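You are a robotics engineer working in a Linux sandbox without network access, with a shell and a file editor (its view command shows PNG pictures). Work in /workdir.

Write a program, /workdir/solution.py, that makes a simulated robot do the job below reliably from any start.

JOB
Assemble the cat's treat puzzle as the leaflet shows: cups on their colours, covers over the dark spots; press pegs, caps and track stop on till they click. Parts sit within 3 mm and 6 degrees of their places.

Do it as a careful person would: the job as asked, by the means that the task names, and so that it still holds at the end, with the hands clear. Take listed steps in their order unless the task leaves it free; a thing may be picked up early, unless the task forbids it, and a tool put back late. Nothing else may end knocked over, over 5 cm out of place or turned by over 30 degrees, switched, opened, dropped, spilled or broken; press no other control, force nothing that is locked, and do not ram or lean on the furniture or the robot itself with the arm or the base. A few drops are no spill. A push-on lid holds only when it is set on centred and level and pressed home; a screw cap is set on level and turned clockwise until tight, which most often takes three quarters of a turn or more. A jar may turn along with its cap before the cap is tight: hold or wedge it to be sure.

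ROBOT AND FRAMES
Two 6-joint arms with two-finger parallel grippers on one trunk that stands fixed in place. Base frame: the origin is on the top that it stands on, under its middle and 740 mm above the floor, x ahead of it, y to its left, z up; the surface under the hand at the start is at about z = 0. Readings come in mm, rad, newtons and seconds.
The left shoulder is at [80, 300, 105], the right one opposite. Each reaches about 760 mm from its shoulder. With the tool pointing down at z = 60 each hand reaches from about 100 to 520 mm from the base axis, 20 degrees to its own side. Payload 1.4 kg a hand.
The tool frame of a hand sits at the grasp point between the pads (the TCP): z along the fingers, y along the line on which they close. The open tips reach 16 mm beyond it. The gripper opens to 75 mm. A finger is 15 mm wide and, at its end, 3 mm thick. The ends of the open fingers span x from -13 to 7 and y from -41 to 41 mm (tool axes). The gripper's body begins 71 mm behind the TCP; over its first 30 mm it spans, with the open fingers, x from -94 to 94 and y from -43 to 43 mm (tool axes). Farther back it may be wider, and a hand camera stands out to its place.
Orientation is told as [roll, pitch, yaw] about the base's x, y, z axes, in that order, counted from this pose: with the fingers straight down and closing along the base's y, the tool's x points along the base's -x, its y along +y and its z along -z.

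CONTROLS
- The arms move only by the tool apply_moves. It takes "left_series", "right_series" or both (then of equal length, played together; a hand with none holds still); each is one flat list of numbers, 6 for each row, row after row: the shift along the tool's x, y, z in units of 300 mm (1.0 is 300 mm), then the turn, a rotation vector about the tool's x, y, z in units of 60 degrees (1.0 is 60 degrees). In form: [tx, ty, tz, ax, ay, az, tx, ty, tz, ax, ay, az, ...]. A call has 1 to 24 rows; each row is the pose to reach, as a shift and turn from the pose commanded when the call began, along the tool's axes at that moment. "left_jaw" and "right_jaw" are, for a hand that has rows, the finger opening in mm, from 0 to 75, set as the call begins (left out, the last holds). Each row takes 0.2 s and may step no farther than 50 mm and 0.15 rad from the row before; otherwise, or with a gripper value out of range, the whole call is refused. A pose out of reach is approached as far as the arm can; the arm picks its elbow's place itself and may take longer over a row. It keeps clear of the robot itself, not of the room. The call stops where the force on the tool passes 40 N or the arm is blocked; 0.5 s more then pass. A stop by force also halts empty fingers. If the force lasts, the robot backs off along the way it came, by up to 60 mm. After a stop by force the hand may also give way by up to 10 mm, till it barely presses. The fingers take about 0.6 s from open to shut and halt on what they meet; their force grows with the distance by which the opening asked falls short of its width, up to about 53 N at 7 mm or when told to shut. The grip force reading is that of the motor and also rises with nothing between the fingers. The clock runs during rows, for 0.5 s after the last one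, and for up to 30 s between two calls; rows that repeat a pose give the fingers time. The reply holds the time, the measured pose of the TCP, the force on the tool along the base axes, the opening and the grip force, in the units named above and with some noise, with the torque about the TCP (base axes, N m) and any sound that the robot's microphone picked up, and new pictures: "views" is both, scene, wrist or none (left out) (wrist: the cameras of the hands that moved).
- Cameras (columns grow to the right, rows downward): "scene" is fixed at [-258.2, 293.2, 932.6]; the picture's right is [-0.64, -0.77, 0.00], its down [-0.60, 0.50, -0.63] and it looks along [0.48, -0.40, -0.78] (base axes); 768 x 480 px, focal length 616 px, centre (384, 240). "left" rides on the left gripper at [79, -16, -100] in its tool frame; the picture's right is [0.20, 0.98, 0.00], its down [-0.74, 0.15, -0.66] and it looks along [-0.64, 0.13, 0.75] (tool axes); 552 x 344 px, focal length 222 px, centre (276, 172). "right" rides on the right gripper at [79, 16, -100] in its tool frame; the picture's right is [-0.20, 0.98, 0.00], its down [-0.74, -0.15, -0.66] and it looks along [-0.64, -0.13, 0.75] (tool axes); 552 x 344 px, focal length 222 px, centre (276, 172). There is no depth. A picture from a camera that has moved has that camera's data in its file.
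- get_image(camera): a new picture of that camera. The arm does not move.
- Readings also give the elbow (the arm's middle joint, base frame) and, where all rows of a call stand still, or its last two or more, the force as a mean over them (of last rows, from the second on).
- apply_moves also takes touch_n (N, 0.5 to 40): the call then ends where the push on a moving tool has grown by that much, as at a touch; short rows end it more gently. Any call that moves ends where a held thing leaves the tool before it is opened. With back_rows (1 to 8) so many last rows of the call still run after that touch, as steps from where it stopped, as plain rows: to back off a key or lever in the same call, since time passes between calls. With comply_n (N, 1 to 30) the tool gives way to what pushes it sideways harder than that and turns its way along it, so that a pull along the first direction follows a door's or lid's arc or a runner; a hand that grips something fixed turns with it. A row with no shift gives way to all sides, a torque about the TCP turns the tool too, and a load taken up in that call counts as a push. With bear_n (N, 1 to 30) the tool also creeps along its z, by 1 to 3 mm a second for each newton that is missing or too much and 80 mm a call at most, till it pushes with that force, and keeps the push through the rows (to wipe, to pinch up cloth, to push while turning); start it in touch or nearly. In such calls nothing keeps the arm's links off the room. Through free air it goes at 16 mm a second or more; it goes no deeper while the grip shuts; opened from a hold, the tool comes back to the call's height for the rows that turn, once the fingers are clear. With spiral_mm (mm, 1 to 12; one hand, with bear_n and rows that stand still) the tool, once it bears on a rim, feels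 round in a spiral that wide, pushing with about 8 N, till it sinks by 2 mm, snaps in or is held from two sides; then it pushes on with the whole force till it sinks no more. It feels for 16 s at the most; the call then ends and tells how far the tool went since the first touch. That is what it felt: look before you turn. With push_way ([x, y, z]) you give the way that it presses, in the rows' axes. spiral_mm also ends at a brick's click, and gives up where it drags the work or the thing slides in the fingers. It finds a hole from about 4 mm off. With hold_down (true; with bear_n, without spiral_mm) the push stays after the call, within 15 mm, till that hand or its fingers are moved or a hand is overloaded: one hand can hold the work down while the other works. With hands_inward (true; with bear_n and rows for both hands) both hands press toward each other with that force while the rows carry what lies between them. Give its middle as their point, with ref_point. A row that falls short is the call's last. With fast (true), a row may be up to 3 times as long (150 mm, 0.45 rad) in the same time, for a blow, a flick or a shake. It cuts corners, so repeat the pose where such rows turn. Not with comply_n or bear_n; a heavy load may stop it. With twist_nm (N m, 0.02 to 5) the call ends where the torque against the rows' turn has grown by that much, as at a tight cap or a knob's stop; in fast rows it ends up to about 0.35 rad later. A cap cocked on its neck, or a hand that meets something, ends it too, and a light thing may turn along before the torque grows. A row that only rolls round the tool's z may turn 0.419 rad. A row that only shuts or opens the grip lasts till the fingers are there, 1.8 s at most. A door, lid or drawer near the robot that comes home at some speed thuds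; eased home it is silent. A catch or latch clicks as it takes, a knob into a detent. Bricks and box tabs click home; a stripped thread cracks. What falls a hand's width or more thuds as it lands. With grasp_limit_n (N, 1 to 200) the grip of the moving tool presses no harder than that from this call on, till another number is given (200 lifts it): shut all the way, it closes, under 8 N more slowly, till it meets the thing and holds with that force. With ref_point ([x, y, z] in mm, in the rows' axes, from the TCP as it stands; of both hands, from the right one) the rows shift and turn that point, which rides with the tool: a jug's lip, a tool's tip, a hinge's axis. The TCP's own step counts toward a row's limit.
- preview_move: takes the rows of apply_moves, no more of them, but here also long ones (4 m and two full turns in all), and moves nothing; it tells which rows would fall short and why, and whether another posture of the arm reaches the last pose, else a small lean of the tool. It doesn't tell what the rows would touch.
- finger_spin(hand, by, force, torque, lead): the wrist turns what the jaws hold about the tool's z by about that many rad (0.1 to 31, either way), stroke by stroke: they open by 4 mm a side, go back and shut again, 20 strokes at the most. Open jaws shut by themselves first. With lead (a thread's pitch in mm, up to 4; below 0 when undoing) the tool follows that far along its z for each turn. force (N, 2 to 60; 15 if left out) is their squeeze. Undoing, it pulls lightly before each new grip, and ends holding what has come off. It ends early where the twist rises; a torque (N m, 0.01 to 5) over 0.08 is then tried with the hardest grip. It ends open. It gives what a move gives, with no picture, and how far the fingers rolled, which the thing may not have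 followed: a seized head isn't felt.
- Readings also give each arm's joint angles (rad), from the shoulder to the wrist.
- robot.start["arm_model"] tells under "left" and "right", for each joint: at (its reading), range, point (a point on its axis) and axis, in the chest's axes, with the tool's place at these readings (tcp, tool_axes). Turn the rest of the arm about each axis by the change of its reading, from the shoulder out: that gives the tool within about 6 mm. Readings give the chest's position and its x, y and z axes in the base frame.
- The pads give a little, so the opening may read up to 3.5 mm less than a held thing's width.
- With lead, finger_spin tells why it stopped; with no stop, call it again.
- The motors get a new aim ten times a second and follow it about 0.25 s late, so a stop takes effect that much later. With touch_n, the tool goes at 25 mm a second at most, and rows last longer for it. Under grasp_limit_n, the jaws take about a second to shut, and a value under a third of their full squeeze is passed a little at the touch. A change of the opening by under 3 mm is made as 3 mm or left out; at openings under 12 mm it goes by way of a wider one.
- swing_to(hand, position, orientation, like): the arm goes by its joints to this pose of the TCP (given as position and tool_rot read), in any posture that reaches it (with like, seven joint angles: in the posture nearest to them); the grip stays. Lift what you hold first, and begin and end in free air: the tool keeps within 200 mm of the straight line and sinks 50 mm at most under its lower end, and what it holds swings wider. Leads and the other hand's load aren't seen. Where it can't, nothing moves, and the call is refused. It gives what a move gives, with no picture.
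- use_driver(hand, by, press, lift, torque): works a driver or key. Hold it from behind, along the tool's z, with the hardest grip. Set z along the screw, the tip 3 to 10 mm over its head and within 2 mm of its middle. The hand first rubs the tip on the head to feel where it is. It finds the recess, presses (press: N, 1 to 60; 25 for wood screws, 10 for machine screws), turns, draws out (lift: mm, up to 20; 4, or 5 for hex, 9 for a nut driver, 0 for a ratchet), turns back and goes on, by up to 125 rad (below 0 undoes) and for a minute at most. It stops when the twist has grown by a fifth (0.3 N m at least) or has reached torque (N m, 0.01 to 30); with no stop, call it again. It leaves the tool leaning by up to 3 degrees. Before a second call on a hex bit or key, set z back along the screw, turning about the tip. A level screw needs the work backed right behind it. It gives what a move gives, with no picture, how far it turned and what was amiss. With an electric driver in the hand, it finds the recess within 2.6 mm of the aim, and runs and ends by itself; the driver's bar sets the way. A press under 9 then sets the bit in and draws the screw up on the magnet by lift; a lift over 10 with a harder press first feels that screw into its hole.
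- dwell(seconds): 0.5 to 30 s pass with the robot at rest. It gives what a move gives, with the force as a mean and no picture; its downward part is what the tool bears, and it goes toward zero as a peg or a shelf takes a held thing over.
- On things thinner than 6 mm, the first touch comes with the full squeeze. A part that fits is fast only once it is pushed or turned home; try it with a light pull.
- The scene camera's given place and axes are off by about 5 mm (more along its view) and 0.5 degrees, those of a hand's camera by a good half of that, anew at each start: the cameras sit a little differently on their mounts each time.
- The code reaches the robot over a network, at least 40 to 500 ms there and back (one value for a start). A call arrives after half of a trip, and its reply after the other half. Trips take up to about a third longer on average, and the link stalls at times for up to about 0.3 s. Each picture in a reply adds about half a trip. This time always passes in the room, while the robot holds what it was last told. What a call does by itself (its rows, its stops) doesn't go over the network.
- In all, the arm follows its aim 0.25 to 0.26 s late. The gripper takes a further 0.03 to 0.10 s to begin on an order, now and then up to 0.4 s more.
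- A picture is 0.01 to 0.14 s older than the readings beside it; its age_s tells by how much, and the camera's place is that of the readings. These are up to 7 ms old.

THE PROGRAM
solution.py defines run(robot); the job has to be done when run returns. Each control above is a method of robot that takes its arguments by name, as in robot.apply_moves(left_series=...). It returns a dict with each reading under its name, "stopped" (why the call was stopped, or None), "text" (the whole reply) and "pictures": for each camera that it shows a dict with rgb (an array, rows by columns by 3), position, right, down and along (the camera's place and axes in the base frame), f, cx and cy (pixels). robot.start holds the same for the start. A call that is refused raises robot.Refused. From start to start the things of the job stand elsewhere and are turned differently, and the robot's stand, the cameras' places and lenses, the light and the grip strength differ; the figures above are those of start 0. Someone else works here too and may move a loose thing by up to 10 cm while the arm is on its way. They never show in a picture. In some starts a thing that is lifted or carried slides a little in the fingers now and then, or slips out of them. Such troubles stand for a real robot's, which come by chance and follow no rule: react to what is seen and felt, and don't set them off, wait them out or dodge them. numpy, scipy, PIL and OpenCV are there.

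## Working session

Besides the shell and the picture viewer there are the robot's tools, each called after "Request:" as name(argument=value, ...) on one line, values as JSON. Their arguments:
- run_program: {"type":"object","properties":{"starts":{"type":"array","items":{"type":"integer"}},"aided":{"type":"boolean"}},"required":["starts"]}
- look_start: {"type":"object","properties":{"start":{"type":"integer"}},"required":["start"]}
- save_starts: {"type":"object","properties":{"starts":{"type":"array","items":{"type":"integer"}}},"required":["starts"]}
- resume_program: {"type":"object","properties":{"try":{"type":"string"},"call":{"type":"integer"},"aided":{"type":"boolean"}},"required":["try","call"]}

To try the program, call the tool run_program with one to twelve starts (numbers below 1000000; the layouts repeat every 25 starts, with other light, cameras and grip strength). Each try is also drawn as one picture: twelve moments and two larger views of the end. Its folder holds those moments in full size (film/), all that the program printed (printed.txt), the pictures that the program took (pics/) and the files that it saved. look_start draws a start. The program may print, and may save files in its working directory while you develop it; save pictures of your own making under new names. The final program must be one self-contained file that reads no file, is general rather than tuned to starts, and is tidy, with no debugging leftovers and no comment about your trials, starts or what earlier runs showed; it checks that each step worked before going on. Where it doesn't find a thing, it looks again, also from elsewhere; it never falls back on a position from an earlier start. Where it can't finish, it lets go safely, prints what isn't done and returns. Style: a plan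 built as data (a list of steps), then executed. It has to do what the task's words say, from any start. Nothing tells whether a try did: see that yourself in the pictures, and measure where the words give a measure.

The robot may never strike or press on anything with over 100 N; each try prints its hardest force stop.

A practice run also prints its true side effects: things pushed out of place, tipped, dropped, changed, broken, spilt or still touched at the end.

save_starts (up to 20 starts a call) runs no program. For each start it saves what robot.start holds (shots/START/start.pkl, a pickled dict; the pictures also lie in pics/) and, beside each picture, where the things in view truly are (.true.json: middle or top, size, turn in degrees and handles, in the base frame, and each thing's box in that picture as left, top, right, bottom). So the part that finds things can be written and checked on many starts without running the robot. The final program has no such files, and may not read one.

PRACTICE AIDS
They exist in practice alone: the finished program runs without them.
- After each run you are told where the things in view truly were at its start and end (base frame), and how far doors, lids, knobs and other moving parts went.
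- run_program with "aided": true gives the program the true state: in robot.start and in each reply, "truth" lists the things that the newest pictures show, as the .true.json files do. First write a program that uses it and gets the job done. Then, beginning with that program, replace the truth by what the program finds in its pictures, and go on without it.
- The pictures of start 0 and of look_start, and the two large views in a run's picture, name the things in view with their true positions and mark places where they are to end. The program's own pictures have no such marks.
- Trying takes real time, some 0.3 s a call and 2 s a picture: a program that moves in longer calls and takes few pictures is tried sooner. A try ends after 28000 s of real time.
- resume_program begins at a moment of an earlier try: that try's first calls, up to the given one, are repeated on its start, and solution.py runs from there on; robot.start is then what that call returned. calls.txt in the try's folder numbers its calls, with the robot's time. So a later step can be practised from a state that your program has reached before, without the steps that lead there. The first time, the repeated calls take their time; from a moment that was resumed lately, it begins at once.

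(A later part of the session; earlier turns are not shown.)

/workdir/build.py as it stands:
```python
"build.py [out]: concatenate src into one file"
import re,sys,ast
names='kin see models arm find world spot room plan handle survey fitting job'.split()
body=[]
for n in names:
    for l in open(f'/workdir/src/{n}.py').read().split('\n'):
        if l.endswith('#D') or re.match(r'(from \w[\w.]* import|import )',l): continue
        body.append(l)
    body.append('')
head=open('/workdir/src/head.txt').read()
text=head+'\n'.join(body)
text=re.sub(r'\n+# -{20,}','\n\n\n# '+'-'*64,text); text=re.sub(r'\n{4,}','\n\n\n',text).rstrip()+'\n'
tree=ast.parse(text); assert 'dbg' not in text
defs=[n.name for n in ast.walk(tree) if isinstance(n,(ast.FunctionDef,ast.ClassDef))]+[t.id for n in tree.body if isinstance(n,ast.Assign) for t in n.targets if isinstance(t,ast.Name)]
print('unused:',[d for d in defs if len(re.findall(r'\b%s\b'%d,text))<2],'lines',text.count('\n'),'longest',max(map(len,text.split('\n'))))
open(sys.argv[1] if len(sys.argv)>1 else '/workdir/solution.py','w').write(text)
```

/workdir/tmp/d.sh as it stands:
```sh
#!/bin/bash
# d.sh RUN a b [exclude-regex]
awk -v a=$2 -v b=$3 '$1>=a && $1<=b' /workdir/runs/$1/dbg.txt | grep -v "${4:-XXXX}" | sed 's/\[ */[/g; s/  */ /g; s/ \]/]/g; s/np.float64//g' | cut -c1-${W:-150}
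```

```bash
cd /workdir; cat src/fitting.py src/plan.py
```

```text
from survey import *

# ---------------------------------------------------------------- putting a part into its place on the board
FLEX = 0.135  # mm that the arm bends for each newton, unseen by its readings


class Fitter:
    """Ways to mount the part in hand. Each takes the part's goal, a pose in the board's frame."""

    def __init__(self, hands):
        self.hands, self.world, self.gauge = hands, hands.world, hands.gauge
        self.bias = np.zeros(3)

    def on_board(self):
        """The pose of the part in hand in the board's frame."""
        return shifted(inv(self.gauge.board()) @ self.hands.arm.tool @ self.hands.held, self.bias)

    def place(self, goal):
        """Where the part is, from its goal along the board's axes."""
        return (self.on_board() - goal)[:3, 3]

    def tool_for(self, goal, offset):
        return self.gauge.board() @ shifted(goal, offset - self.bias) @ inv(self.hands.held)

    def learn_height(self, above):
        """Take in a touch that came this much early. A camera errs mostly along its line of sight."""
        sight = (self.on_board() - inv(self.gauge.board()) @ self.hands.arm.stance().camera())[:3, 3]
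        self.bias = self.bias - 0.6 * np.clip(above, -4, 4) * unit(sight) / min(unit(sight)[2], -0.6)

    def look(self, search=True):
        """See anew where the board lies and how the part sits in the fingers."""
        hands = self.hands
        picture = hands.look()
        moved = hands.part and hands.sight_held(picture, self.world.in_place(hands.part, self.on_board(), picture), search=search)
        for doubt, reach in ((0.5, 0), (6, 20), (50, np.inf)):
            self.gauge.loosen_board(doubt)
            fit = self.world.sight_board(picture, reach)
            dbg_board(self, picture, fit, reach)  #D
            if fit.trusted and moved:
                raise Shifted("the part has shifted in the fingers")
            if fit.trusted:
                return picture
        raise BoardLost("the board is not in sight")

    def hover(self, goal, offset, room):
        self.bias, self.hands.arm.clicks = np.zeros(3), 0
        for _ in range(2):
            self.hands.go(self.tool_for(goal, offset), room)
            self.look()
            if np.linalg.norm(self.place(goal) - offset) < 12:
                break

    def sink(self, goal, mouth, seat):
        """Let the part bear lightly on its place and stir it where it sticks; True once it has come down to its seat."""
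        arm, point = self.hands.arm, self.hands.held[:3, 3]
        arm.dip(point, self.place(goal)[2] - mouth + 5.5)
        level, deep, stirred = mouth, seat + 1 + 0.15 * (mouth - seat), False
        for _ in range(10):
            self.hands.check_hold()
            height = self.place(goal)[2]
            dbg("  sink", self.place(goal), "stirred" * stirred, dbg_true(self))  #D
            if arm.clicks or height < deep:
                return True
            if height < level - 2.2:
                level, stirred = height, False
                arm.nudge(shifted(arm.tool, -min(height - seat + 4, 8) * UPWARD), point, rows=3, free=False)
            elif not stirred and not arm.halted:
                stirred, firm = True, seat > 0 and height < seat + 6.5
                deep = max(deep, height - 1.6) if firm else deep
                arm.stir(point, 4.5, 12 * firm)
            else:
                break
        if level == mouth:
            self.learn_height(height - mouth + 0.8)
        return False

    def ways_in(self, goal, mouth, seat):
        """Try the likeliest spots, and yield when the part goes in. It meets the board `mouth` above its goal and sinks to `seat`."""
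        hands, arm = self.hands, self.hands.arm
        spots = block(*[np.arange(-5, 5.1, 0.4)] * 2, (0,))
        caught = ramp(np.linalg.norm(spots[:, None] - spots, axis=-1), 2.2, 0.4)
        odds = np.exp(-np.linalg.norm(spots, axis=1) / 0.7)
        for _ in range(8):
            spot = spots[(caught @ odds).argmax()]
            for _ in range(3):
                hands.slide(self.tool_for(goal, spot + (0, 0, mouth + 3.5)), 10, look=True)
                self.look()
                off, tilt = self.place(goal) - spot, np.arccos(min(self.on_board()[2, 2], 1))
                if 1.2 < off[2] - mouth < 7 and np.linalg.norm(off[:2]) < 4 and tilt < deg(2.5):
                    break
            arm.trim(hands.held[:3, 3], carry(self.gauge.board(), goal[:3, 3] - self.bias + spot + (0, 0, mouth - 0.5)))
            dbg("aimed", spot[:2], self.place(goal), "tilt", np.degrees(tilt), "bias", self.bias)  #D
            if self.sink(goal, mouth, seat):
                if not arm.clicks:
                    self.look(search=False)
                off = self.place(goal)
                dbg("in", off, dbg_true(self))  #D
                if arm.clicks or (np.linalg.norm(off[:2]) < 4 and off[2] < mouth - 1.5 * (seat == 0)):
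                    yield
            odds *= 1 - 0.8 * caught[(caught @ odds).argmax()]
            arm.dip(hands.held[:3, 3], min(self.place(goal)[2] - mouth, 0) - 3)
        raise Trouble("the part found no way in")

    def press(self, goal):
        """Push the part down harder and harder, till it clicks or has gone too far; then ease off."""
        arm = self.hands.arm
        give, force = arm.give(self.hands.held[:3, 3]), 0
        for stronger in (12, 19, 25, 30, 35, 39, 43):
            if arm.clicks or arm.halted or self.place(goal)[2] < -4 - 1.3 * FLEX * force or arm.reply[arm.hand + "_ft_force"][2] > 35:
                break
            arm.send(arm.centred() + give * np.linspace(force, stronger, 3)[1:, None], free=False)
            force = stronger
            dbg("press", force, self.place(goal), arm.reply[arm.hand + "_ft_force"], arm.clicks, dbg_true(self))  #D
        if force:
            arm.send([arm.centred() - give * force / 8] * 2, free=False)
        return arm.clicks > 0

    def leave(self, part, t):
        """Let go of a part that should now have the pose t on the board; True if it is seen there or near by."""
        if self.hands.part:
            self.hands.release(9)
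        part.t, part.mounted, part.lost = t, True, False
        return self.inspect(part, self.look())

    def inspect(self, part, picture):
        """Fit a mounted part in a picture; False if it is not seen."""
        board, edges = self.gauge.board(), self.world.in_place(part, part.t, picture)
        rise, tilt = (3, 0.15) if part.marks else (0.4, 0.01)
        fit = self.world.sight_part(picture, edges, board @ part.t, (3, 3, rise), (tilt, tilt, 0.08), 10)
        coloured = picture.coloured(edges, fit.t, part.colour)
        dbg_done(self, picture, part, fit, edges, coloured)  #D
        if fit.share < 0.4 or fit.agree < 15 or coloured < 0.4:
            return False
        part.t = inv(board) @ fit.pose
        return True

    def snap_on(self, goal, room, mouth, seat):
        """Set the part on its pin and press it home."""
        part = self.hands.part
        self.hover(goal, (0, 0, mouth + 18), room)
        for _ in self.ways_in(goal, mouth, seat):
            if self.press(goal):
                break
        self.leave(part, goal)
        part.t = goal

    def drop_in(self, goal, room, mouth, lead=0):
        """Lower the part into a loose fit; a thinner pin may lead the way, from `lead` above the mouth. If it cocks, take it again."""
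        hands, part = self.hands, self.hands.part
        self.hover(goal, (0, 0, mouth + lead + 15), room)
        if lead:
            hands.slide(self.tool_for(goal, (0, 0, mouth + lead + 3)), 10)
        next(self.ways_in(goal, mouth, 0))
        hands.touch_down(self.tool_for(goal, self.place(goal) * (1, 1, 0)), hands.held[:3, 3])
        tool, grip = hands.arm.tool, carry(hands.arm.tool @ hands.held, part.grip)
        if not self.leave(part, goal) or np.linalg.norm((part.t - goal) @ (0, 0, part.length, 1)) > 3.7:
            part.t, part.mounted = self.gauge.board() @ part.t, False
            hands.grasp(part, part.t, inv(part.t) @ shifted(tool, carry(part.t, part.grip) - grip), part.width)
            raise Trouble("the part is not seated")

    def slide_in(self, goal, room, entry):
        """Set the part on the board at `entry` along the track, and push it from there to its goal."""
        hands, start = self.hands, entry - goal[0, 3]
        self.hover(goal, (start, 0, 22), room)
        hands.slide(self.tool_for(goal, (start, 0, 3)), 10)
        height = hands.touch_down(self.tool_for(goal, (start, 0, 0)), hands.held[:3, 3])
        dbg("slider down", height)  #D
        if height is None:
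            raise Trouble("the board was not felt")
        self.learn_height(height + 0.3)
        self.slide_along(goal)

    def shove(self, goal, along, side=0.0, low=0.3):
        """Slide the part in hand over the board to a place, aiming `low` under its top, and see where it has got to."""
        self.hands.slide(self.tool_for(goal, (along, side, -low)), 6, look=True, free=False)
        self.look(search=False)
        dbg("shoved", along, side, self.place(goal), dbg_true(self))  #D
        return self.place(goal)

    def enter(self, goal):
        """Push a slider between the rails, making up for how the hand strays aside and upward; True once it is in."""
        mouth, lead = TRACK_MOUTH - goal[0, 3], 0.0
        for side, low in ((0, 0.8), (0, 1.8), (0, 3), (1.2, 3), (-1.2, 3)):
            if self.place(goal)[0] > mouth - 3.5 and not self.hands.arm.halted:
                if abs(self.shove(goal, mouth + 4, side + lead)[1] - side - lead) > 0.9:
                    self.hands.arm.nudge(self.tool_for(goal, (mouth + 4, side + lead, -0.3)), self.hands.held[:3, 3], free=False)
                lead -= 0.6 * np.clip(self.shove(goal, mouth - 9, side + lead, low)[1] - side, -2, 2)
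        return self.place(goal)[0] <= mouth - 3.5

    def slide_along(self, goal):
        """Push a slider along the track toward its goal in short strokes, as far as it goes freely, and leave it."""
        part, stuck, short, entered = self.hands.part, 0, 0, True
        with suppress(Trouble):
            entered = self.enter(goal)
            along = self.place(goal)[0] * entered
            while abs(along) > 0.9 and stuck < 2 and not self.hands.arm.halted:
                aim = along - np.clip(along, -20, 12 if along + goal[0, 3] > -5 or stuck >= 1 else 25)
                stuck += 0.05 + 0.6 * (abs(along) < 3)
                aim -= np.sign(along) * min(0.6 * short, 3) * (aim == 0)
                heading, along = np.sign(along), self.shove(goal, aim)[0]
                short = max(heading * (along - aim), 0)
                if short > 7:
                    stuck, short = stuck + 1, 0
                    along = self.shove(goal, along + 2 * heading)[0]
        if not entered:
            part.mounted = False
            self.hands.slide(self.tool_for(goal, (TRACK_MOUTH + 9 - goal[0, 3], 0, 0)), 6, free=False)
            raise Trouble("the slider does not go between the rails")
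        self.leave(part, shifted(goal, self.place(goal) * (1, 1, 0)))

    def swing(self, goal):
        """Turn a cover about its post to its goal, and leave it."""
        hands = self.hands
        hands.slide(self.tool_for(goal, (0, 0, 0)), 5, free=False)
        hands.arm.settle(self.tool_for(goal, (0, 0, 0)), PAD, within=1.0, tries=2, free=False)
        self.leave(hands.part, goal)
from room import *

# ---------------------------------------------------------------- choosing holds, and stops on the table in between
PAD = np.array([-1.0, 0.0, 11.5])  # the point between the fingertips that goes on a part's grip point
YAWS = deg(np.arange(0, 360, 15))
LEANS = (-53, -45, -30, -15, 0, 15, 30, 37, 45)
BETWEEN = (np.arange(24)[:, None] - np.arange(24)) % 24
REGRASP = 14.0
UP, SIDE, OVER = range(3)


def fingertips(opening):
    """The corners of the open fingertips in the tool's frame."""
    return block((6.2, -7.3), (-opening / 2 - 1.5, opening / 2 + 1.5), (16,))


def hold_of(part, yaw, lean):
    """The tool's pose in the part's frame. From above, a peg is held low down, where it is hardly tapered."""
    axes = tool_axes(yaw, lean)
    return pose(part.grip - (0, 0, 6 * (part.kind == "peg" and abs(lean) < deg(40))) - axes @ PAD, axes)


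def course_of(start, goal):
    """Poses along the straight way from one pose to another."""
    way = (start - goal)[:3, 3]
    return np.array([start] + [shifted(goal, share * way) for share in np.linspace(1, 0, int(np.linalg.norm(way) / 25) + 2)[1:]])


def board_costs(room, hand, part, course):
    """The cost of holds along a course of tool poses in the board's frame; at a price, a hold may serve for its beginning only."""
    costs = np.maximum.accumulate([room.posture_costs(Hull(hand, part.width + 9), room.gauge.board() @ tools) for tools in course])
    leans, along = np.arccos(np.clip(-course[0][:, 2, 2], -1, 1)), course[0][:, 0, 0]
    costs = np.maximum(costs[:2].max(0), np.minimum(costs, 24).mean(0)) + (leans / 0.13) ** 2
    return costs + (part.kind == "cover") * (2 * along ** 2 + 3 * ramp(along, 0, 1))


def rest_of(t):
    return UP if t[2, 2] > 0.7 else OVER if t[2, 2] < -0.7 else SIDE


def turned_to(t, direction):
    """A round part's pose, turned about its axis till its y axis lies nearest to that direction."""
    x, y, _ = t[:3, :3].T @ direction
    return t @ pose(rotation=rot(2, np.arctan2(-x, y)))


class Transfer:
    """The cheapest way for a part from where it lies to its poses on the board, over free spots where it is taken anew.

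    A mode is a way of resting (the part's tilt) together with a lean of the tool."""

    def __init__(self, world, part, goals, without=(), far_from=()):
        self.world, self.part, self.goals = world, part, goals
        self.room = Room(world, [part, *without], caution=1 + min(part.failures, 5))
        self.hulls = {hand: Hull(hand, part.width + 14) for hand in HANDS}
        self.tilts = {UP: (0,), SIDE: (0, 90, -90), OVER: (0, 90, -90, 180)}[max(rest_of(part.t), SIDE * (part.round and part.failures > 0))]
        self.modes = [(tilt, lean) for tilt in self.tilts for lean in LEANS]
        tilts, leans = np.array(self.modes).T
        self.rests = np.abs(tilts) // 90
        misfit = np.abs(wrap(deg((leans - tilts)[:, None] - (leans - tilts))))
        links = np.where(misfit < deg(9), misfit * 25, np.inf)
        self.turnable = np.where((self.rests[:, None] != SIDE) | (np.arange(24) == 0), 0, np.inf)
        self.spots = self.free_spots(far_from)
        costs = self.costs_at(self.spots)
        last = np.full((2, len(self.modes), 24), np.inf)
        for n, hand in enumerate(HANDS):
            for m, lean in enumerate(LEANS):
                if abs(lean) <= 30:
                    last[n, m] = self.goal_costs(hand, hold_of(part, YAWS, deg(lean)))
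        last = last.reshape(2, len(self.modes), part.symmetry, -1).min(2)
        self.holding = last = np.tile(last, part.symmetry)
        for _ in range(3):
            picks = (costs[..., None] + (self.holding + self.turnable)[:, None][..., BETWEEN]).min((0, 3))
            self.lying = REGRASP + np.stack([picks[:, self.rests == rest].min(1, initial=np.inf) for rest in range(3)], 1)
            if part.round:
                self.lying[:, ::2] = self.lying[:, ::2].min(-1, keepdims=True)
            puts = (costs[..., None] + self.lying[:, self.rests][..., BETWEEN]).min((1, 3)) + self.turnable
            self.holding = np.minimum(last, (links[..., None] + puts[:, None]).min(2))

    def free_spots(self, far_from):
        """Up to 28 places on the table, roomy ones first, spread over both arms' reach."""
        grid = np.stack(np.meshgrid(np.arange(120, 560, 20.0), self.world.gauge.x[-2] + np.arange(-540, 541, 20.0)), -1).reshape(-1, 2)
        free = cv2.distanceTransform((self.room.maps[0] == 0).astype(np.uint8), cv2.DIST_L2, 5) * Room.CELL
        space = free[tuple(np.round((grid - Room.LOW) / Room.CELL).astype(int).T)]
        reach = np.min([np.linalg.norm(grid - base, axis=1) for base in ARM_BASE.values()], 0)
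        worth = np.minimum(space, 110) - 0.1 * np.abs(reach - 290)
        spots = []
        for k in np.argsort(-worth):
            apart = all(np.linalg.norm(grid[k] - s) > 65 for s in spots) and all(np.linalg.norm(grid[k] - p[:2]) > 250 for p in far_from)
            if space[k] > np.linalg.norm((self.part.points - self.part.grip)[:, :2], axis=1).max() + 24 and apart and len(spots) < 28:
                spots.append(grid[k])
        return np.array(spots)

    def tools_at(self, places, turn=0.0, level=0.0):
        """Tool poses for each place, mode and yaw."""
        return np.stack([self.part.resting(places[:, None], turn + YAWS + np.pi * (tilt < 0), deg(tilt), level) @ hold_of(self.part, 0, deg(lean - tilt))
                         for tilt, lean in self.modes], 1)

    def costs_at(self, places, turn=0.0, level=0.0):
        tools = self.tools_at(places, turn, level)
        costs = np.array([self.room.posture_costs(self.hulls[hand], tools.reshape(-1, 4, 4)) for hand in HANDS])
        return costs.reshape(2, *tools.shape[:3]) + (np.array(self.modes)[:, 1:] / 30) ** 2

    def goal_costs(self, hand, holds, turn=np.eye(4)):
        return board_costs(self.room, hand, self.part, [goal @ turn @ holds for goal in self.goals])

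    def picks(self):
        """The ways to take the part: cost, hand, tool pose, the width between the fingers and their opening beforehand."""
        part, rest = self.part, rest_of(self.part.t)
        turn = np.arctan2(*part.t[1::-1, 2 if rest == SIDE else 0])
        place, level = carry(part.t, part.grip)[None], carry(part.t, part.points)[:, 2].min()
        after = self.holding + self.turnable
        after = after.min(-1, keepdims=True) if part.round and rest != SIDE else after
        costs = self.costs_at(place, turn, level)[:, 0] + after + np.where(self.rests == rest, 0, np.inf)[:, None]
        tools = self.tools_at(place, turn, level)[0]
        options = [(costs[n, m, k], HANDS[n], tools[m, k], part.width, part.width + 14) for n, m, k in np.argwhere(np.isfinite(costs))]
        later = self.lying[:, rest].min() + 1.5 * REGRASP
        if part.failures > 2 or all(option[0] > later for option in options):
            options += self.awkward_picks(turn, level, later)
        return options

    def awkward_picks(self, turn, level, later):
        """Holds that serve only to bring the part to a better place: tight, rolled to one side, askew, off its middle or end to end."""
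        part = self.part
        grips = [(part.grip, YAWS, part.width, spare, 0) for spare in (9, 14)]
        if rest_of(part.t) == SIDE and part.round:
            grips = [((0, 0, along * part.length), deg([skew, -skew, 180 + skew, 180 - skew]), part.width, spare + 0.35 * skew, (skew / 15) ** 2 + 20 * abs(along - 0.5))
                     for along in (0.2, 0.35, 0.5, 0.65, 0.8) for skew in (0, 12, 24, 36, 45) for spare in (9, 14)]
            grips += [((0, 0, part.length / 2), deg([90 + skew, 90 - skew, skew - 90, -skew - 90]), part.length + 2, 9 + 0.3 * min(skew, 20), REGRASP / 2 + (skew / 12) ** 2)
                      for skew in (0, 10, 20, 30, 40)]
        for point, yaws, width, spare, cost in grips:
            yaw, lean, roll = block(yaws, np.arange(-52, 46, 8), (-21, -14, -7, 0, 7, 14, 21)).T
            axes = tool_axes(turn + yaw, deg(lean)) @ rot(0, deg(roll))
            tools = pose(carry(part.t, point) - axes @ PAD, axes)
            lift = np.maximum(level + 0.3 - carry(tools, fingertips(width + spare))[..., 2].min(1), 0)
            tools = above(tools, lift[:, None])
            for hand in HANDS:
                costs = self.room.posture_costs(Hull(hand, width + spare), tools) + np.where(lift < 3, lift, np.inf)
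                costs += later + cost + (lean / 30) ** 2 + (roll / 8) ** 2 + max(14 - spare, 0) / 3
                yield from [(costs[k], hand, tools[k], width, width + spare) for k in np.argsort(costs)[:4] if np.isfinite(costs[k])]

    def puts(self, hand, held):
        """Where to bring a part with the pose `held` in the tool's frame: cost, whether it is the goal, turn or pose."""
        part, hold = self.part, inv(held)
        turns = pose(rotation=rot(2, np.arange(part.symmetry) * 2 * np.pi / part.symmetry))
        options = [(cost, True, turn) for cost, turn in zip(self.goal_costs(hand, hold, turns), turns)]
        hanging = tool_axes(YAWS) @ held[:3, :3]
        tips = carry(hold, block((-8, 7), (0,), (19,)))
        lowest = (np.r_[part.points, tips] @ hanging[0, 2]).min()
        ways = [(pose(np.c_[self.spots, np.full(len(self.spots), -lowest)][:, None] - hanging @ part.grip * (1, 1, 0), hanging), 6 * REGRASP)]
        ways += [(part.resting(self.spots[:, None], YAWS + np.pi * (tilt < 0), deg(tilt + off)), self.lying[:, abs(tilt) // 90].ravel() + abs(off) / 2)
                 for tilt in self.tilts for off in ((0, -4, 4, -8, 8) if part.round else (0,))]
        for poses, later in ways:
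            poses = poses.reshape(-1, 4, 4)
            tools = poses @ hold
            costs = self.room.posture_costs(self.hulls[hand], tools) + later
            costs += np.linalg.norm(tools[:, :2, 3] - self.world.arms[hand].tool[:2, 3], axis=1) / 250
            options += [(costs[k], False, poses[k]) for k in np.argsort(costs)[:6]]
        return [o for o in options if np.isfinite(o[0])]
```

```bash
cd /workdir; cat src/room.py src/models.py
```

```text
from spot import *
from scipy.ndimage import minimum_filter1d, uniform_filter1d

# ---------------------------------------------------------------- keeping clear of things
RISE = 40.0  # from how high the hand comes down on its work
SPREAD = np.array([2.0, 8.0, 22.0, 42.0, 60.0])  # how far the height map is widened for each size of ball


def above(tools, by):
    """Tool poses drawn back upward, square to the line on which the fingers close."""
    across = tools[..., :3, 1]
    return shifted(tools, by * unit((0, 0, 1) - across * across[..., 2:]))


def strides(turns):
    """The lengths of joint moves, in steps small enough to check a way by."""
    return (np.abs(turns) * (1, 1, 1, 0.6, 0.5, 0.3)).max(-1) / 0.025


def from_segment(points, a, b):
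    along = b - a
    share = np.clip(((points - a) * along).sum(-1) / ((along * along).sum(-1) + 1e-9), 0, 1)
    return np.linalg.norm(points - a - share[..., None] * along, axis=-1)


class Hull:
    """A hand and what it holds as balls in the tool's frame: x, y, z and radius.

    The `fine` ones fit closely and have a size class too; by the `coarse` ones the robot keeps clear of itself."""

    def __init__(self, hand, opening, held=()):
        side, half = -1 if hand == "left" else 1, opening / 2
        corners = [p[k] for p in held for k in np.unique((p @ np.r_[np.eye(3), block(*[(-1, 1)] * 3), -np.eye(3)].T).argmax(0))]
        fine = [(*corner, 0, 1) for corner in corners]
        for z, near, far, outer in [(16, 4.5, -4.5, 2.7), (10, 5.4, -9.7, 3.7), (4, 5.6, -14.7, 4.8), (-8, 4.7, -25.8, 7.2),
                                    (-19, 4.8, -37, 11.4), (-31, 4.9, -50, 16), (-46, 4.5, -70, 23), (-61, 3.9, -92, 26)]:
            for x in np.linspace(near, far, 2 + int((near - far) / 17)):
                fine += [(x, y * (half + outer), z, 0 if z > 0 else 2 - 0.14 * (z + 8), 0 if z > 0 else 1) for y in (-1, 1)]
        fine += [(x, y, -82, 23, 2) for x in (-78, -44, -12) for y in (-36, 0, 36)]
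        fine += [(84, 19 * side, -111, 21, 2), (40, 10 * side, -112, 12, 2), (-44, 0, -128, 34, 3), (-44, 0, -166, 38, 3)]
        rods = [((-6, -40, -76), (-6, 40, -76), 11), ((-43, 0, -90), (-47, 0, -170), 36), ((2, 0, -106), (93, 21 * side, -108), 16)]
        for a, b, radius in [((4, 2, 7), (-39, 10, -21), 9), ((1, 7, -27), (-38, 10, -41), 15), ((2, 19, -58), (-87, 21, -64), 14)]:
            rods += [(*(np.add((a, b), (0, half, 0)) * (1, y, 1)), radius) for y in (-1, 1)]
        coarse = [(*point, radius) for a, b, radius in rods for point in np.linspace(a, b, 5)] + [(*corner, 0) for corner in corners]
        self.hand, self.fine, self.coarse, self.laden = hand, np.array(fine), np.array(coarse), len(held) > 0

    def own_gap(self, q):
        """The gap to the arm's own foot, shoulder and upper arm at the joint angles q (n, 6)."""
        turret = pose((*ARM_BASE[self.hand], 0), rot(2, q[:, 0]))
        upper = turret @ pose((20, 0, 105), rot(1, q[:, 1]))
        tool, gaps = forward(self.hand, q), []
        for frame, a, b, radius in [(pose((*ARM_BASE[self.hand], 0)), (1, -70, 43), (1, 70, 43), 34),
                                    (turret, (-12, 0, 81), (3, 0, 104), 53), (upper, (-10, 0, 0), (-50, 0, 260), 48)]:
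            points = carry(inv(frame) @ tool, self.coarse[:, :3])
            gaps.append((from_segment(points, np.array(a), np.array(b)) - self.coarse[:, 3]).min(1) - radius)
        return np.min(gaps, 0)


class Room:
    """A height map of the table with all that stands on it, but for the parts left out. With more caution, narrow gaps cost more."""

    CELL, LOW, SIZE = 2.0, np.array([-300.0, -1100.0]), (560, 1100)

    def __init__(self, world, without=(), floor=0, caution=1):
        self.gauge, self.caution = world.gauge, caution
        board = world.gauge.board()
        bodies = [carry(board, s.points) for s in BOARD] + world.leaflet_bodies()
        bodies += [lathe([(55, 0), (55, 20)]), lathe([(40, 0), (40, 100)])] + [lathe([(25, 0), (25, 44)], place[:2]) for place in world.blocked]
        for hand, (x, y) in ARM_BASE.items():
            bodies += [carry(self.gauge.footing(hand), block((x - 37, x + 37), (y - half, y + half), (0, top))) for half, top in ((101, 14), (45, 56))]
        for part in world.parts:
            if part not in without and not part.lost:
                bodies += [carry(board @ part.t if part.mounted else part.t, s.points) for s in part.shapes]
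        heights = np.full(self.SIZE, 255, np.uint8)
        self.paint(heights, block((-260, 745), (min(board[1, 3] - 740, -420), max(board[1, 3] + 740, 420)), (floor,)))
        for points in sorted(bodies, key=lambda p: p[:, 2].max()):
            if points[:, 2].max() > floor:
                self.paint(heights, points)
        discs = [cv2.getStructuringElement(cv2.MORPH_ELLIPSE, (int(2 * r / self.CELL) + 1,) * 2) for r in SPREAD]
        self.maps = np.array([cv2.dilate(heights, disc) for disc in discs]).astype(np.int16)
        self.maps[self.maps == 255] = 2000

    def paint(self, heights, points):
        corners = cv2.convexHull(np.round((points[:, :2] - self.LOW)[:, ::-1] / self.CELL).astype(np.int32))
        cv2.fillConvexPoly(heights, corners, int(np.clip(np.round(points[:, 2].max()), 0, 255)))

    def height(self, points, size):
        cells = np.clip(np.round((points[..., :2] - self.LOW) / self.CELL).astype(int), 0, np.array(self.SIZE) - 1)
        return self.maps[size, cells[..., 0], cells[..., 1]]

    def clearance(self, hull, q):
        """For postures q (n, 6): the height above things straight below, the same for things nearby, and the gap to the robot."""
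        hand, balls = hull.hand, hull.fine
        shoulder, elbow, knuckle, tool = self.gauge.frames(hand, q)
        base = carry(self.gauge.footing(hand), (*ARM_BASE[hand], 105))
        wrist = tool[:, :3, 3] - tool[:, :3, :3] @ TCP_FROM_WRIST
        inward = np.cross(np.cross((0, 0, 1), unit(shoulder - base)), unit(wrist - knuckle))
        links = np.stack([wrist - 58 * inward, knuckle, 0.7 * knuckle + 0.3 * elbow, 0.35 * knuckle + 0.65 * elbow, elbow], 1)
        points = np.concatenate([carry(tool, balls[:, :3]), links], 1).astype(np.float32)
        radii, sizes = np.r_[balls[:, 3], [40] * 5], np.r_[balls[:, 4], [3] * 5].astype(int)
        bottoms = points[..., 2] - radii
        near = self.height(points, sizes + 1)
        *joints, other = self.gauge.frames(HANDS[1 - HANDS.index(hand)], PARKED)
        joints.append(other[:3, 3])
        rods = [(np.array([28.0, 0, 0]), np.array([-112.0, 0, 400]), 28)] + [(a, b, 75) for a, b in zip(joints, joints[1:])]
        gap = np.full(len(q), 60.0)
        for a, b, radius in rods:
            close = from_segment(points[:, -7:], a, b).min(1) < radius + 260
            gap[close] = np.minimum(gap[close], (from_segment(points[close], a, b) - radii).min(1) - radius)
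        close = from_segment(tool[:, :3, 3], shoulder, elbow) < 270
        load = gravity(hand, q[close])
        commanded = q[close] - self.gauge.error(hand, load, 0) + droop_under(load)
        gap[close] = np.min([gap[close], hull.own_gap(commanded), hull.own_gap(q[close]) + 7], 0)
        return (bottoms - self.height(points, sizes)).min(1), np.where((near > 3) | (sizes > 0), bottoms - near, 99).min(1), gap

    def posture_costs(self, hull, tools):
        """The cost of working at each tool pose and coming down onto it from above; infinite where that can't be done."""
        low, high = self.gauge.joints(hull.hand, tools), self.gauge.joints(hull.hand, above(tools, RISE))
        margin = np.minimum(self.gauge.margin(hull.hand, low), self.gauge.margin(hull.hand, high))
        costs = np.full(len(tools), np.inf)
        can = np.flatnonzero((margin > 0.035) & (np.abs(high - low).max(-1, initial=0, where=margin[:, None] > 0) < 0.7))
        below, nearby, gap = self.clearance(hull, low[can])
        can, nearby, gap = [values[(below > -0.5) & (gap > 2.5)] for values in (can, nearby, gap)]
        for q, doubtful in ((high, 45), ((low + high) / 2, 12)):
            close = gap < doubtful
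            gap[close] = np.minimum(gap[close], self.clearance(hull, q[can[close]])[2])
        cost = 3 * ramp(margin[can], 0.18, 0.035) + 3 * ramp(nearby, 6, -10) + self.caution * (7 * ramp(gap, 24, 5) + 6 * ramp(gap, 7, 2.5))
        costs[can] = np.where(gap > 2.5, cost, np.inf)
        return costs

    def way_cost(self, hull, path):
        """The cost of a joint path, infinite if it is not clear, and how much lower (mm) each of its postures could be."""
        below, nearby, gap = self.clearance(hull, path)
        lowest = (self.gauge.tool(hull.hand, path)[:, 2] @ np.c_[hull.fine[:, :3], np.ones(len(hull.fine))].T - hull.fine[:, 3]).min(1)
        costs = 8 * ramp(nearby, 16, -5) + 12 * ramp(below, 16, 0) + 4 * ramp(gap, 25, 5) + 2 * ramp(lowest, 62, 45) + 5 * hull.laden * ramp(lowest, 65, 200)
        steps = strides(np.diff(path, axis=0))
        clear = below.min() > min(1, below[0] - 1) and gap.min() > min(4, gap[0] - 1, max(gap[-1] - 1, 0)) and steps.max() < 3
        return (1 + costs[1:]) @ (steps + 0.1) if clear else np.inf, np.minimum(np.minimum(below, nearby) - 17, lowest - 60)

    def route(self, hull, start, goal, detour=0):
        """A clear joint path from start to goal, short but for a detour, and low if a part is carried; None if there is none."""
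        hand = hull.hand

        def raised(q, by):
            up = joints_for(hand, shifted(forward(hand, q), np.multiply.outer(by, (0, 0, 1))))
            return np.where(np.isfinite(up).all(-1, keepdims=True), self.gauge.in_range(hand, up, 0.04), q - np.multiply.outer(by, np.eye(6)[1] / 600))

        ways = [[raised(start, a), raised(goal, b)] for a, b in ((0, 0), (25, 25), (50, 10), (10, 50), (55, 55), (90, 90), (140, 140), (200, 200))]
        for lean, elbow in ((0.1, 1.4), (-0.2, 1.3), (0.5, 0.9)):
            high = [np.array([q[0], lean, elbow, 1.3, 0, q[5]]) for q in (start, goal)]
            ways += [[raised(start, by), *vias, raised(goal, by)] for by in (10, 70) for vias in (high, [np.mean(high, 0)])]
        best = (np.inf, None)
        for way in ways[3 * detour % len(ways):]:
            stops = [start, *way, goal]
            path = np.concatenate([[start]] + [np.linspace(a, b, 2 + int(strides(b - a)))[1:] for a, b in zip(stops, stops[1:])])
            if strides(np.diff(path, axis=0)).sum() < best[0]:
                cost, spare = self.way_cost(hull, path)
                options = [best, (cost, path)]
                if hull.laden and not detour:
                    ends = 7.0 * np.minimum(np.arange(len(path)), np.arange(len(path))[::-1])
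                    spare = uniform_filter1d(minimum_filter1d(np.maximum(spare, -90), 7), 7)
                    low = np.r_[[start], raised(path, -np.clip(spare, -ends, ends))[1:-1], [goal]]
                    options.append((self.way_cost(hull, low)[0], low))
                best = min(options, key=lambda option: option[0])
        return best[1]
from see import *

# ---------------------------------------------------------------- the puzzle and the gripper, in mm
BOARD_TOP = 30.0
WELLS = {"red": (-146, 64), "yellow": (-86, 64), "green": (-26, 64), "blue": (34, 64)}
POSTS = [(-150, 0), (-50, 0)]
TRACK = -64.0
TRACK_MOUTH = 18.1  # where a slider's middle is when it meets the rails
STOP_HOLE = (10.5, TRACK)
PINS = [(122, 32)] + [(122 + 42 * np.cos(a), 32 + 42 * np.sin(a)) for a in deg(30 + 60 * np.arange(6))]
RAILS = [block((-166.2, -3.9), (TRACK + side * inner, TRACK + side * 28.2), heights)
         for side in (-1, 1) for inner, heights in ((13, (7.3, 10.3)), (22, (0, 7.3)))]
PROFILES = {"cup": [(21.5, 0), (22, 0.5), (22, 43.5), (21.5, 44)], "stop": [(9.3, 0), (10, 0.7), (10, 41.3), (9.3, 42)],
            "peg": [(9, 0), (8.95, 11), (8.45, 22), (7.3, 33.5), (6.45, 36), (5.3, 37)]}
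CUP_MOUTH = Shape(lathe([(18.8, 44)]), "hollow", solid=False)


def oval(centre, half):
    return lathe([(1, 0)], sides=20) * (*half, 1) + (*centre, 0)


def board_shapes():
    """The bare board. Its frame has z = 0 on the top face and x along the track toward the open end."""
    marks = [(lathe([(27.9, 0)], place, 48), colour) for colour, place in WELLS.items()]
    marks += [(lathe([(11.8, 0)], (u + 44, v)), "brown") for u, v in POSTS]
    marks += [(lathe([(10.9, 0)], (u, TRACK)), "brown") for u in (-143, -83, -23)]
    marks += [(lathe([(11.1, 0)], STOP_HOLE), "brown"), (oval((145.2, -74.7), (9.2, 8.4)), "brown")]
    marks += [(oval(toe, (3.8, 5.0)), "brown") for toe in [(150.3, -56.9), (139.9, -56.9), (158.3, -65), (132, -65)]]
    white = [lathe(profile, post, 16) for post in POSTS for profile in ([(6.4, 0), (6.4, 7.7)], [(3.9, 7.7), (3.9, 15.5), (2.9, 16.5)])]
    white += [lathe([(3.9, 0), (3.9, 6.8), (2.9, 7.8)], pin, 16) for pin in PINS]
    white += RAILS + [block((-178, -166.2), (TRACK - 28.2, TRACK + 28.2), (0, 9.4))]
    return ([Shape(block((-180, 180), (-100, 100), (-BOARD_TOP, 0)), "wood", solid=False, weight=0.4)]
            + [Shape(points, colour, "wood", solid=False) for points, colour in marks] + [Shape(points, "white", "wood") for points in white])


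def part_shapes(kind, colour):
    """The convex pieces of a part; its origin is the middle of its underside (of a cover: under its hole)."""
    if kind == "cap":
        return [Shape(lathe([(11, 14), (6, 17.9)]), colour), Shape(lathe([(11, 0), (11, 14)]), None, solid=False, weight=0.5)]
    if kind == "slider":
        flange = np.r_[block((-22, 22), (-17, 17), (0, 5.5)), block((-19, 19), (-20, 20), (0, 5.5))]
        bodies = [flange, block((-22, 22), (-11.5, 11.5), (5.5, 12)), lathe([(9, 12), (9, 31), (8, 32)])]
    elif kind == "cover":
        bodies = [lathe([(15, 0), (15, 8)]), block((0, 44), (-9, 9), (0, 7.4)), lathe([(17, 0), (17, 7.2)], (44, 0)),
                  lathe([(6.8, 7.2), (6.8, 25), (5.8, 26)], (44, 0))]
    else:
        bodies = [lathe(PROFILES[kind])]
    return [Shape(points, colour) for points in bodies]


FINGER = np.array([  # z, x on the camera's side, x on the far side, outer y, inner y on the camera's side, inner y on the far side
    (17.9, 3.6, -2.8, 2.3, 0, 0), (14.9, 5.2, -5.6, 2.8, 0, 0), (3.9, 5.6, -14.7, 4.8, 0, -0.2), (-8.1, 4.7, -25.8, 7.2, -0.8, 0.4),
    (-28.1, 4.9, -46.2, 14.8, 1.1, 2.2), (-53.1, 4.3, -79.9, 26.4, 4, 1.9), (-61.1, 3.9, -92, 26, 5, 2.3)])


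def gripper_shapes(opening):
    """Both fingers and the gripper's body, in the tool's frame."""
    shapes = [Shape(block((8, -94), (-55, 55), (-62, -110)), "black", weight=0)]
    for side in (-1, 1):
        rings = np.array([[(near, outer, z), (near, near_in, z), (far, 0.8 * outer, z), (far, far_in, z)]
                          for z, near, far, outer, near_in, far_in in FINGER])
        rings = (rings + (0, opening / 2, 0)) * (1, side, 1)
        shapes += [Shape(rings[a:b].reshape(-1, 3), "black") for a, b in ((0, 3), (2, 4), (3, 5), (4, 7))]
    return shapes
```

```bash
cd /workdir/tmp; for s in 46 47 48 49 51 45; do echo == $s; grep -E "INJECT|FAILED" ../runs/030_start$s/dbg.txt | awk '{printf "%s:%s%s%s ", $1,substr($2,1,1),$3,$4}'; echo; done; n=$(grep "INJECT cover" ../runs/030_start46/dbg.txt | cut -d' ' -f1); W=170 ./d.sh 030_start46 $((n-2)) $((n+40))
```

```text
== 46
66:Islider2 135:Itrackstop 196:Icover2 236:Fcover2 250:Icap1 381:Fcap1 446:Ipeg1 684:Ipeg6 775:Iyellowcup 994:Fyellowcup 
== 47
50:Islider1 197:Itrackstop 277:Icover2 343:Icap2 522:Ipeg3 776:Ipeg6 778:Fpeg6 855:Iyellowcup 1279:Fbluecup 1284:Fslider2 1287:Fslider3 
== 48
54:Islider1 153:Itrackstop 184:Icover1 233:Icap1 438:Fcap1 542:Ipeg2 676:Fpeg2 868:Ipeg7 987:Igreencup 
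== 49
52:Islider1 171:Itrackstop 236:Icover1 290:Fcover2 324:Icap2 452:Ipeg2 590:Ipeg5 705:Iyellowcup 912:Fyellowcup 
== 51
72:Islider2 195:Itrackstop 280:Icover2 383:Fcover2 428:Icap2 444:Fcap2 462:Ipeg1 727:Ipeg6 777:Fpeg7 807:Iyellowcup 1201:Fyellowcup 
== 45
107:Islider3 164:Itrackstop 271:Icover2 324:Icap2 359:Fcap2 451:Ipeg2 647:Ipeg6 1106:Fyellowcup 1135:Ibluecup 
196 INJECT cover 2 [-156.4 3.9 50.3]
196 TROUBLE the part slipped out
198 search purple [(array([341., 565., 10.]), (0.12))]
199 search purple [(array([316., 549., 10.]), (0.35)), (array([341., 565., 10.]), (0.12))]
200 search purple [(array([323., 551., 10.]), (0.48)), (array([341., 565., 10.]), (0.12))]
200 search purple [(array([323., 551., 10.]), (0.48)), (array([341., 565., 10.]), (0.12))]
200 search purple [(array([323., 551., 10.]), (0.48)), (array([341., 565., 10.]), (0.12))]
200 take left cost 4.9 lean 0 roll 0 open 28 [322.7 550.8 10.2] 0
202 part ['35/98', '47/101', '47/101'] [-5.9 -4. -0.] axis -163 ('true', array([2.9, 4.8, 1.9]), 18.0, 120)
202 TROUBLE the part is not where it was
204 search purple [(array([337., 551., 10.]), (0.36))]
206 search purple []
207 search purple []
208 search purple []
208 search purple []
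208 search purple []
209 search purple []
211 search purple [(array([310., 547., 10.]), (0.08))]
211 search purple [(array([310., 547., 10.]), (0.08))]
211 search purple [(array([310., 547., 10.]), (0.08))]
212 search purple [(array([310., 547., 10.]), (0.08))]
213 search purple [(array([310., 547., 10.]), (0.08))]
214 search purple [(array([310., 547., 10.]), (0.08))]
216 search purple [(array([310., 547., 10.]), (0.08))]
218 search purple [(array([346., 555., 30.]), (0.46)), (array([310., 547., 10.]), (0.08))]
219 search purple [(array([346., 555., 30.]), (0.46)), (array([310., 547., 10.]), (0.08))]
222 search purple [(array([346., 555., 30.]), (0.46)), (array([310., 547., 10.]), (0.08))]
224 search purple [(array([346., 555., 30.]), (0.46)), (array([310., 547., 10.]), (0.08))]
225 search purple [(array([346., 555., 30.]), (0.46)), (array([310., 547., 10.]), (0.08))]
226 search purple [(array([346., 555., 30.]), (0.46)), (array([310., 547., 10.]), (0.08))]
226 search purple [(array([346., 555., 30.]), (0.46)), (array([310., 547., 10.]), (0.08))]
226 take left cost 34.4 lean 0 roll 0 open 28 [346.3 554.8 30.] 1
228 TROUBLE no clear way
230 take left cost 33.1 lean -15 roll 0 open 28 [346.3 554.8 30.] 1
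230 TROUBLE no clear way
232 take left cost 32.9 lean 0 roll 0 open 28 [346.3 554.8 30.] 1
232 TROUBLE no clear way
234 take left cost 32.9 lean 0 roll 0 open 28 [346.3 554.8 30.] 1
234 TROUBLE no clear way
236 FAILED cover 2
236 ===== cap 1 clock 661 cpu 118
236 take left cost 5.0 lean 0 roll 0 open 36 [141.3 376.1 11.5] 0
```

```bash
cd /workdir; cp -r src src_v5; python build.py; wc solution.py; python -c "import ast,sys; ast.parse(open('solution.py').read())"; python -m pyflakes solution.py 2>/dev/null | head; head -30 solution.py; grep -n "dbg" solution.py | head
```

```text
unused: ['run'] lines 2251 longest 173
  2251  15518 122808 solution.py
"""Assembles the cat's treat puzzle.

The hands' cameras calibrate the arms on the board and find the loose parts. The steps of PLAN are then done in the
leaflet's order: a part is fetched (stood up or handed over by way of the table where need be), guided to its place by
sight, felt into it, and checked by its click or in a picture. A step that goes wrong is begun anew from what is seen."""
from contextlib import suppress

import cv2
import numpy as np
from scipy.ndimage import minimum_filter1d, uniform_filter1d
from scipy.spatial.transform import Rotation


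# ---------------------------------------------------------------- poses and arm kinematics
DOWN = np.diag([-1.0, 1.0, -1.0])
ARM_BASE = {"left": np.array([60.0, 300.0]), "right": np.array([60.0, -300.0])}
UPPER, FORE, FORE_BEND, WRIST = 264.0, 252.24, 0.2402, 74.0
TCP_FROM_WRIST = np.array([44.0, 0.0, 166.3])
JOINT_LOW = np.array([-2.58, -1.535, 0.035, -1.535, -1.535, -2.059])
JOINT_HIGH = np.array([2.58, 2.059, 3.054, 1.535, 1.535, 2.059])
deg = np.radians


def rot(axis, angle):
    """Rotation matrices about a coordinate axis (0, 1 or 2), for one angle or an array of them."""
    angle = np.asarray(angle, float)
    i, j = (axis + 1) % 3, (axis + 2) % 3
    m = np.zeros(angle.shape + (3, 3))
    m[..., axis, axis] = 1
    m[..., i, i] = m[..., j, j] = np.cos(angle)
```

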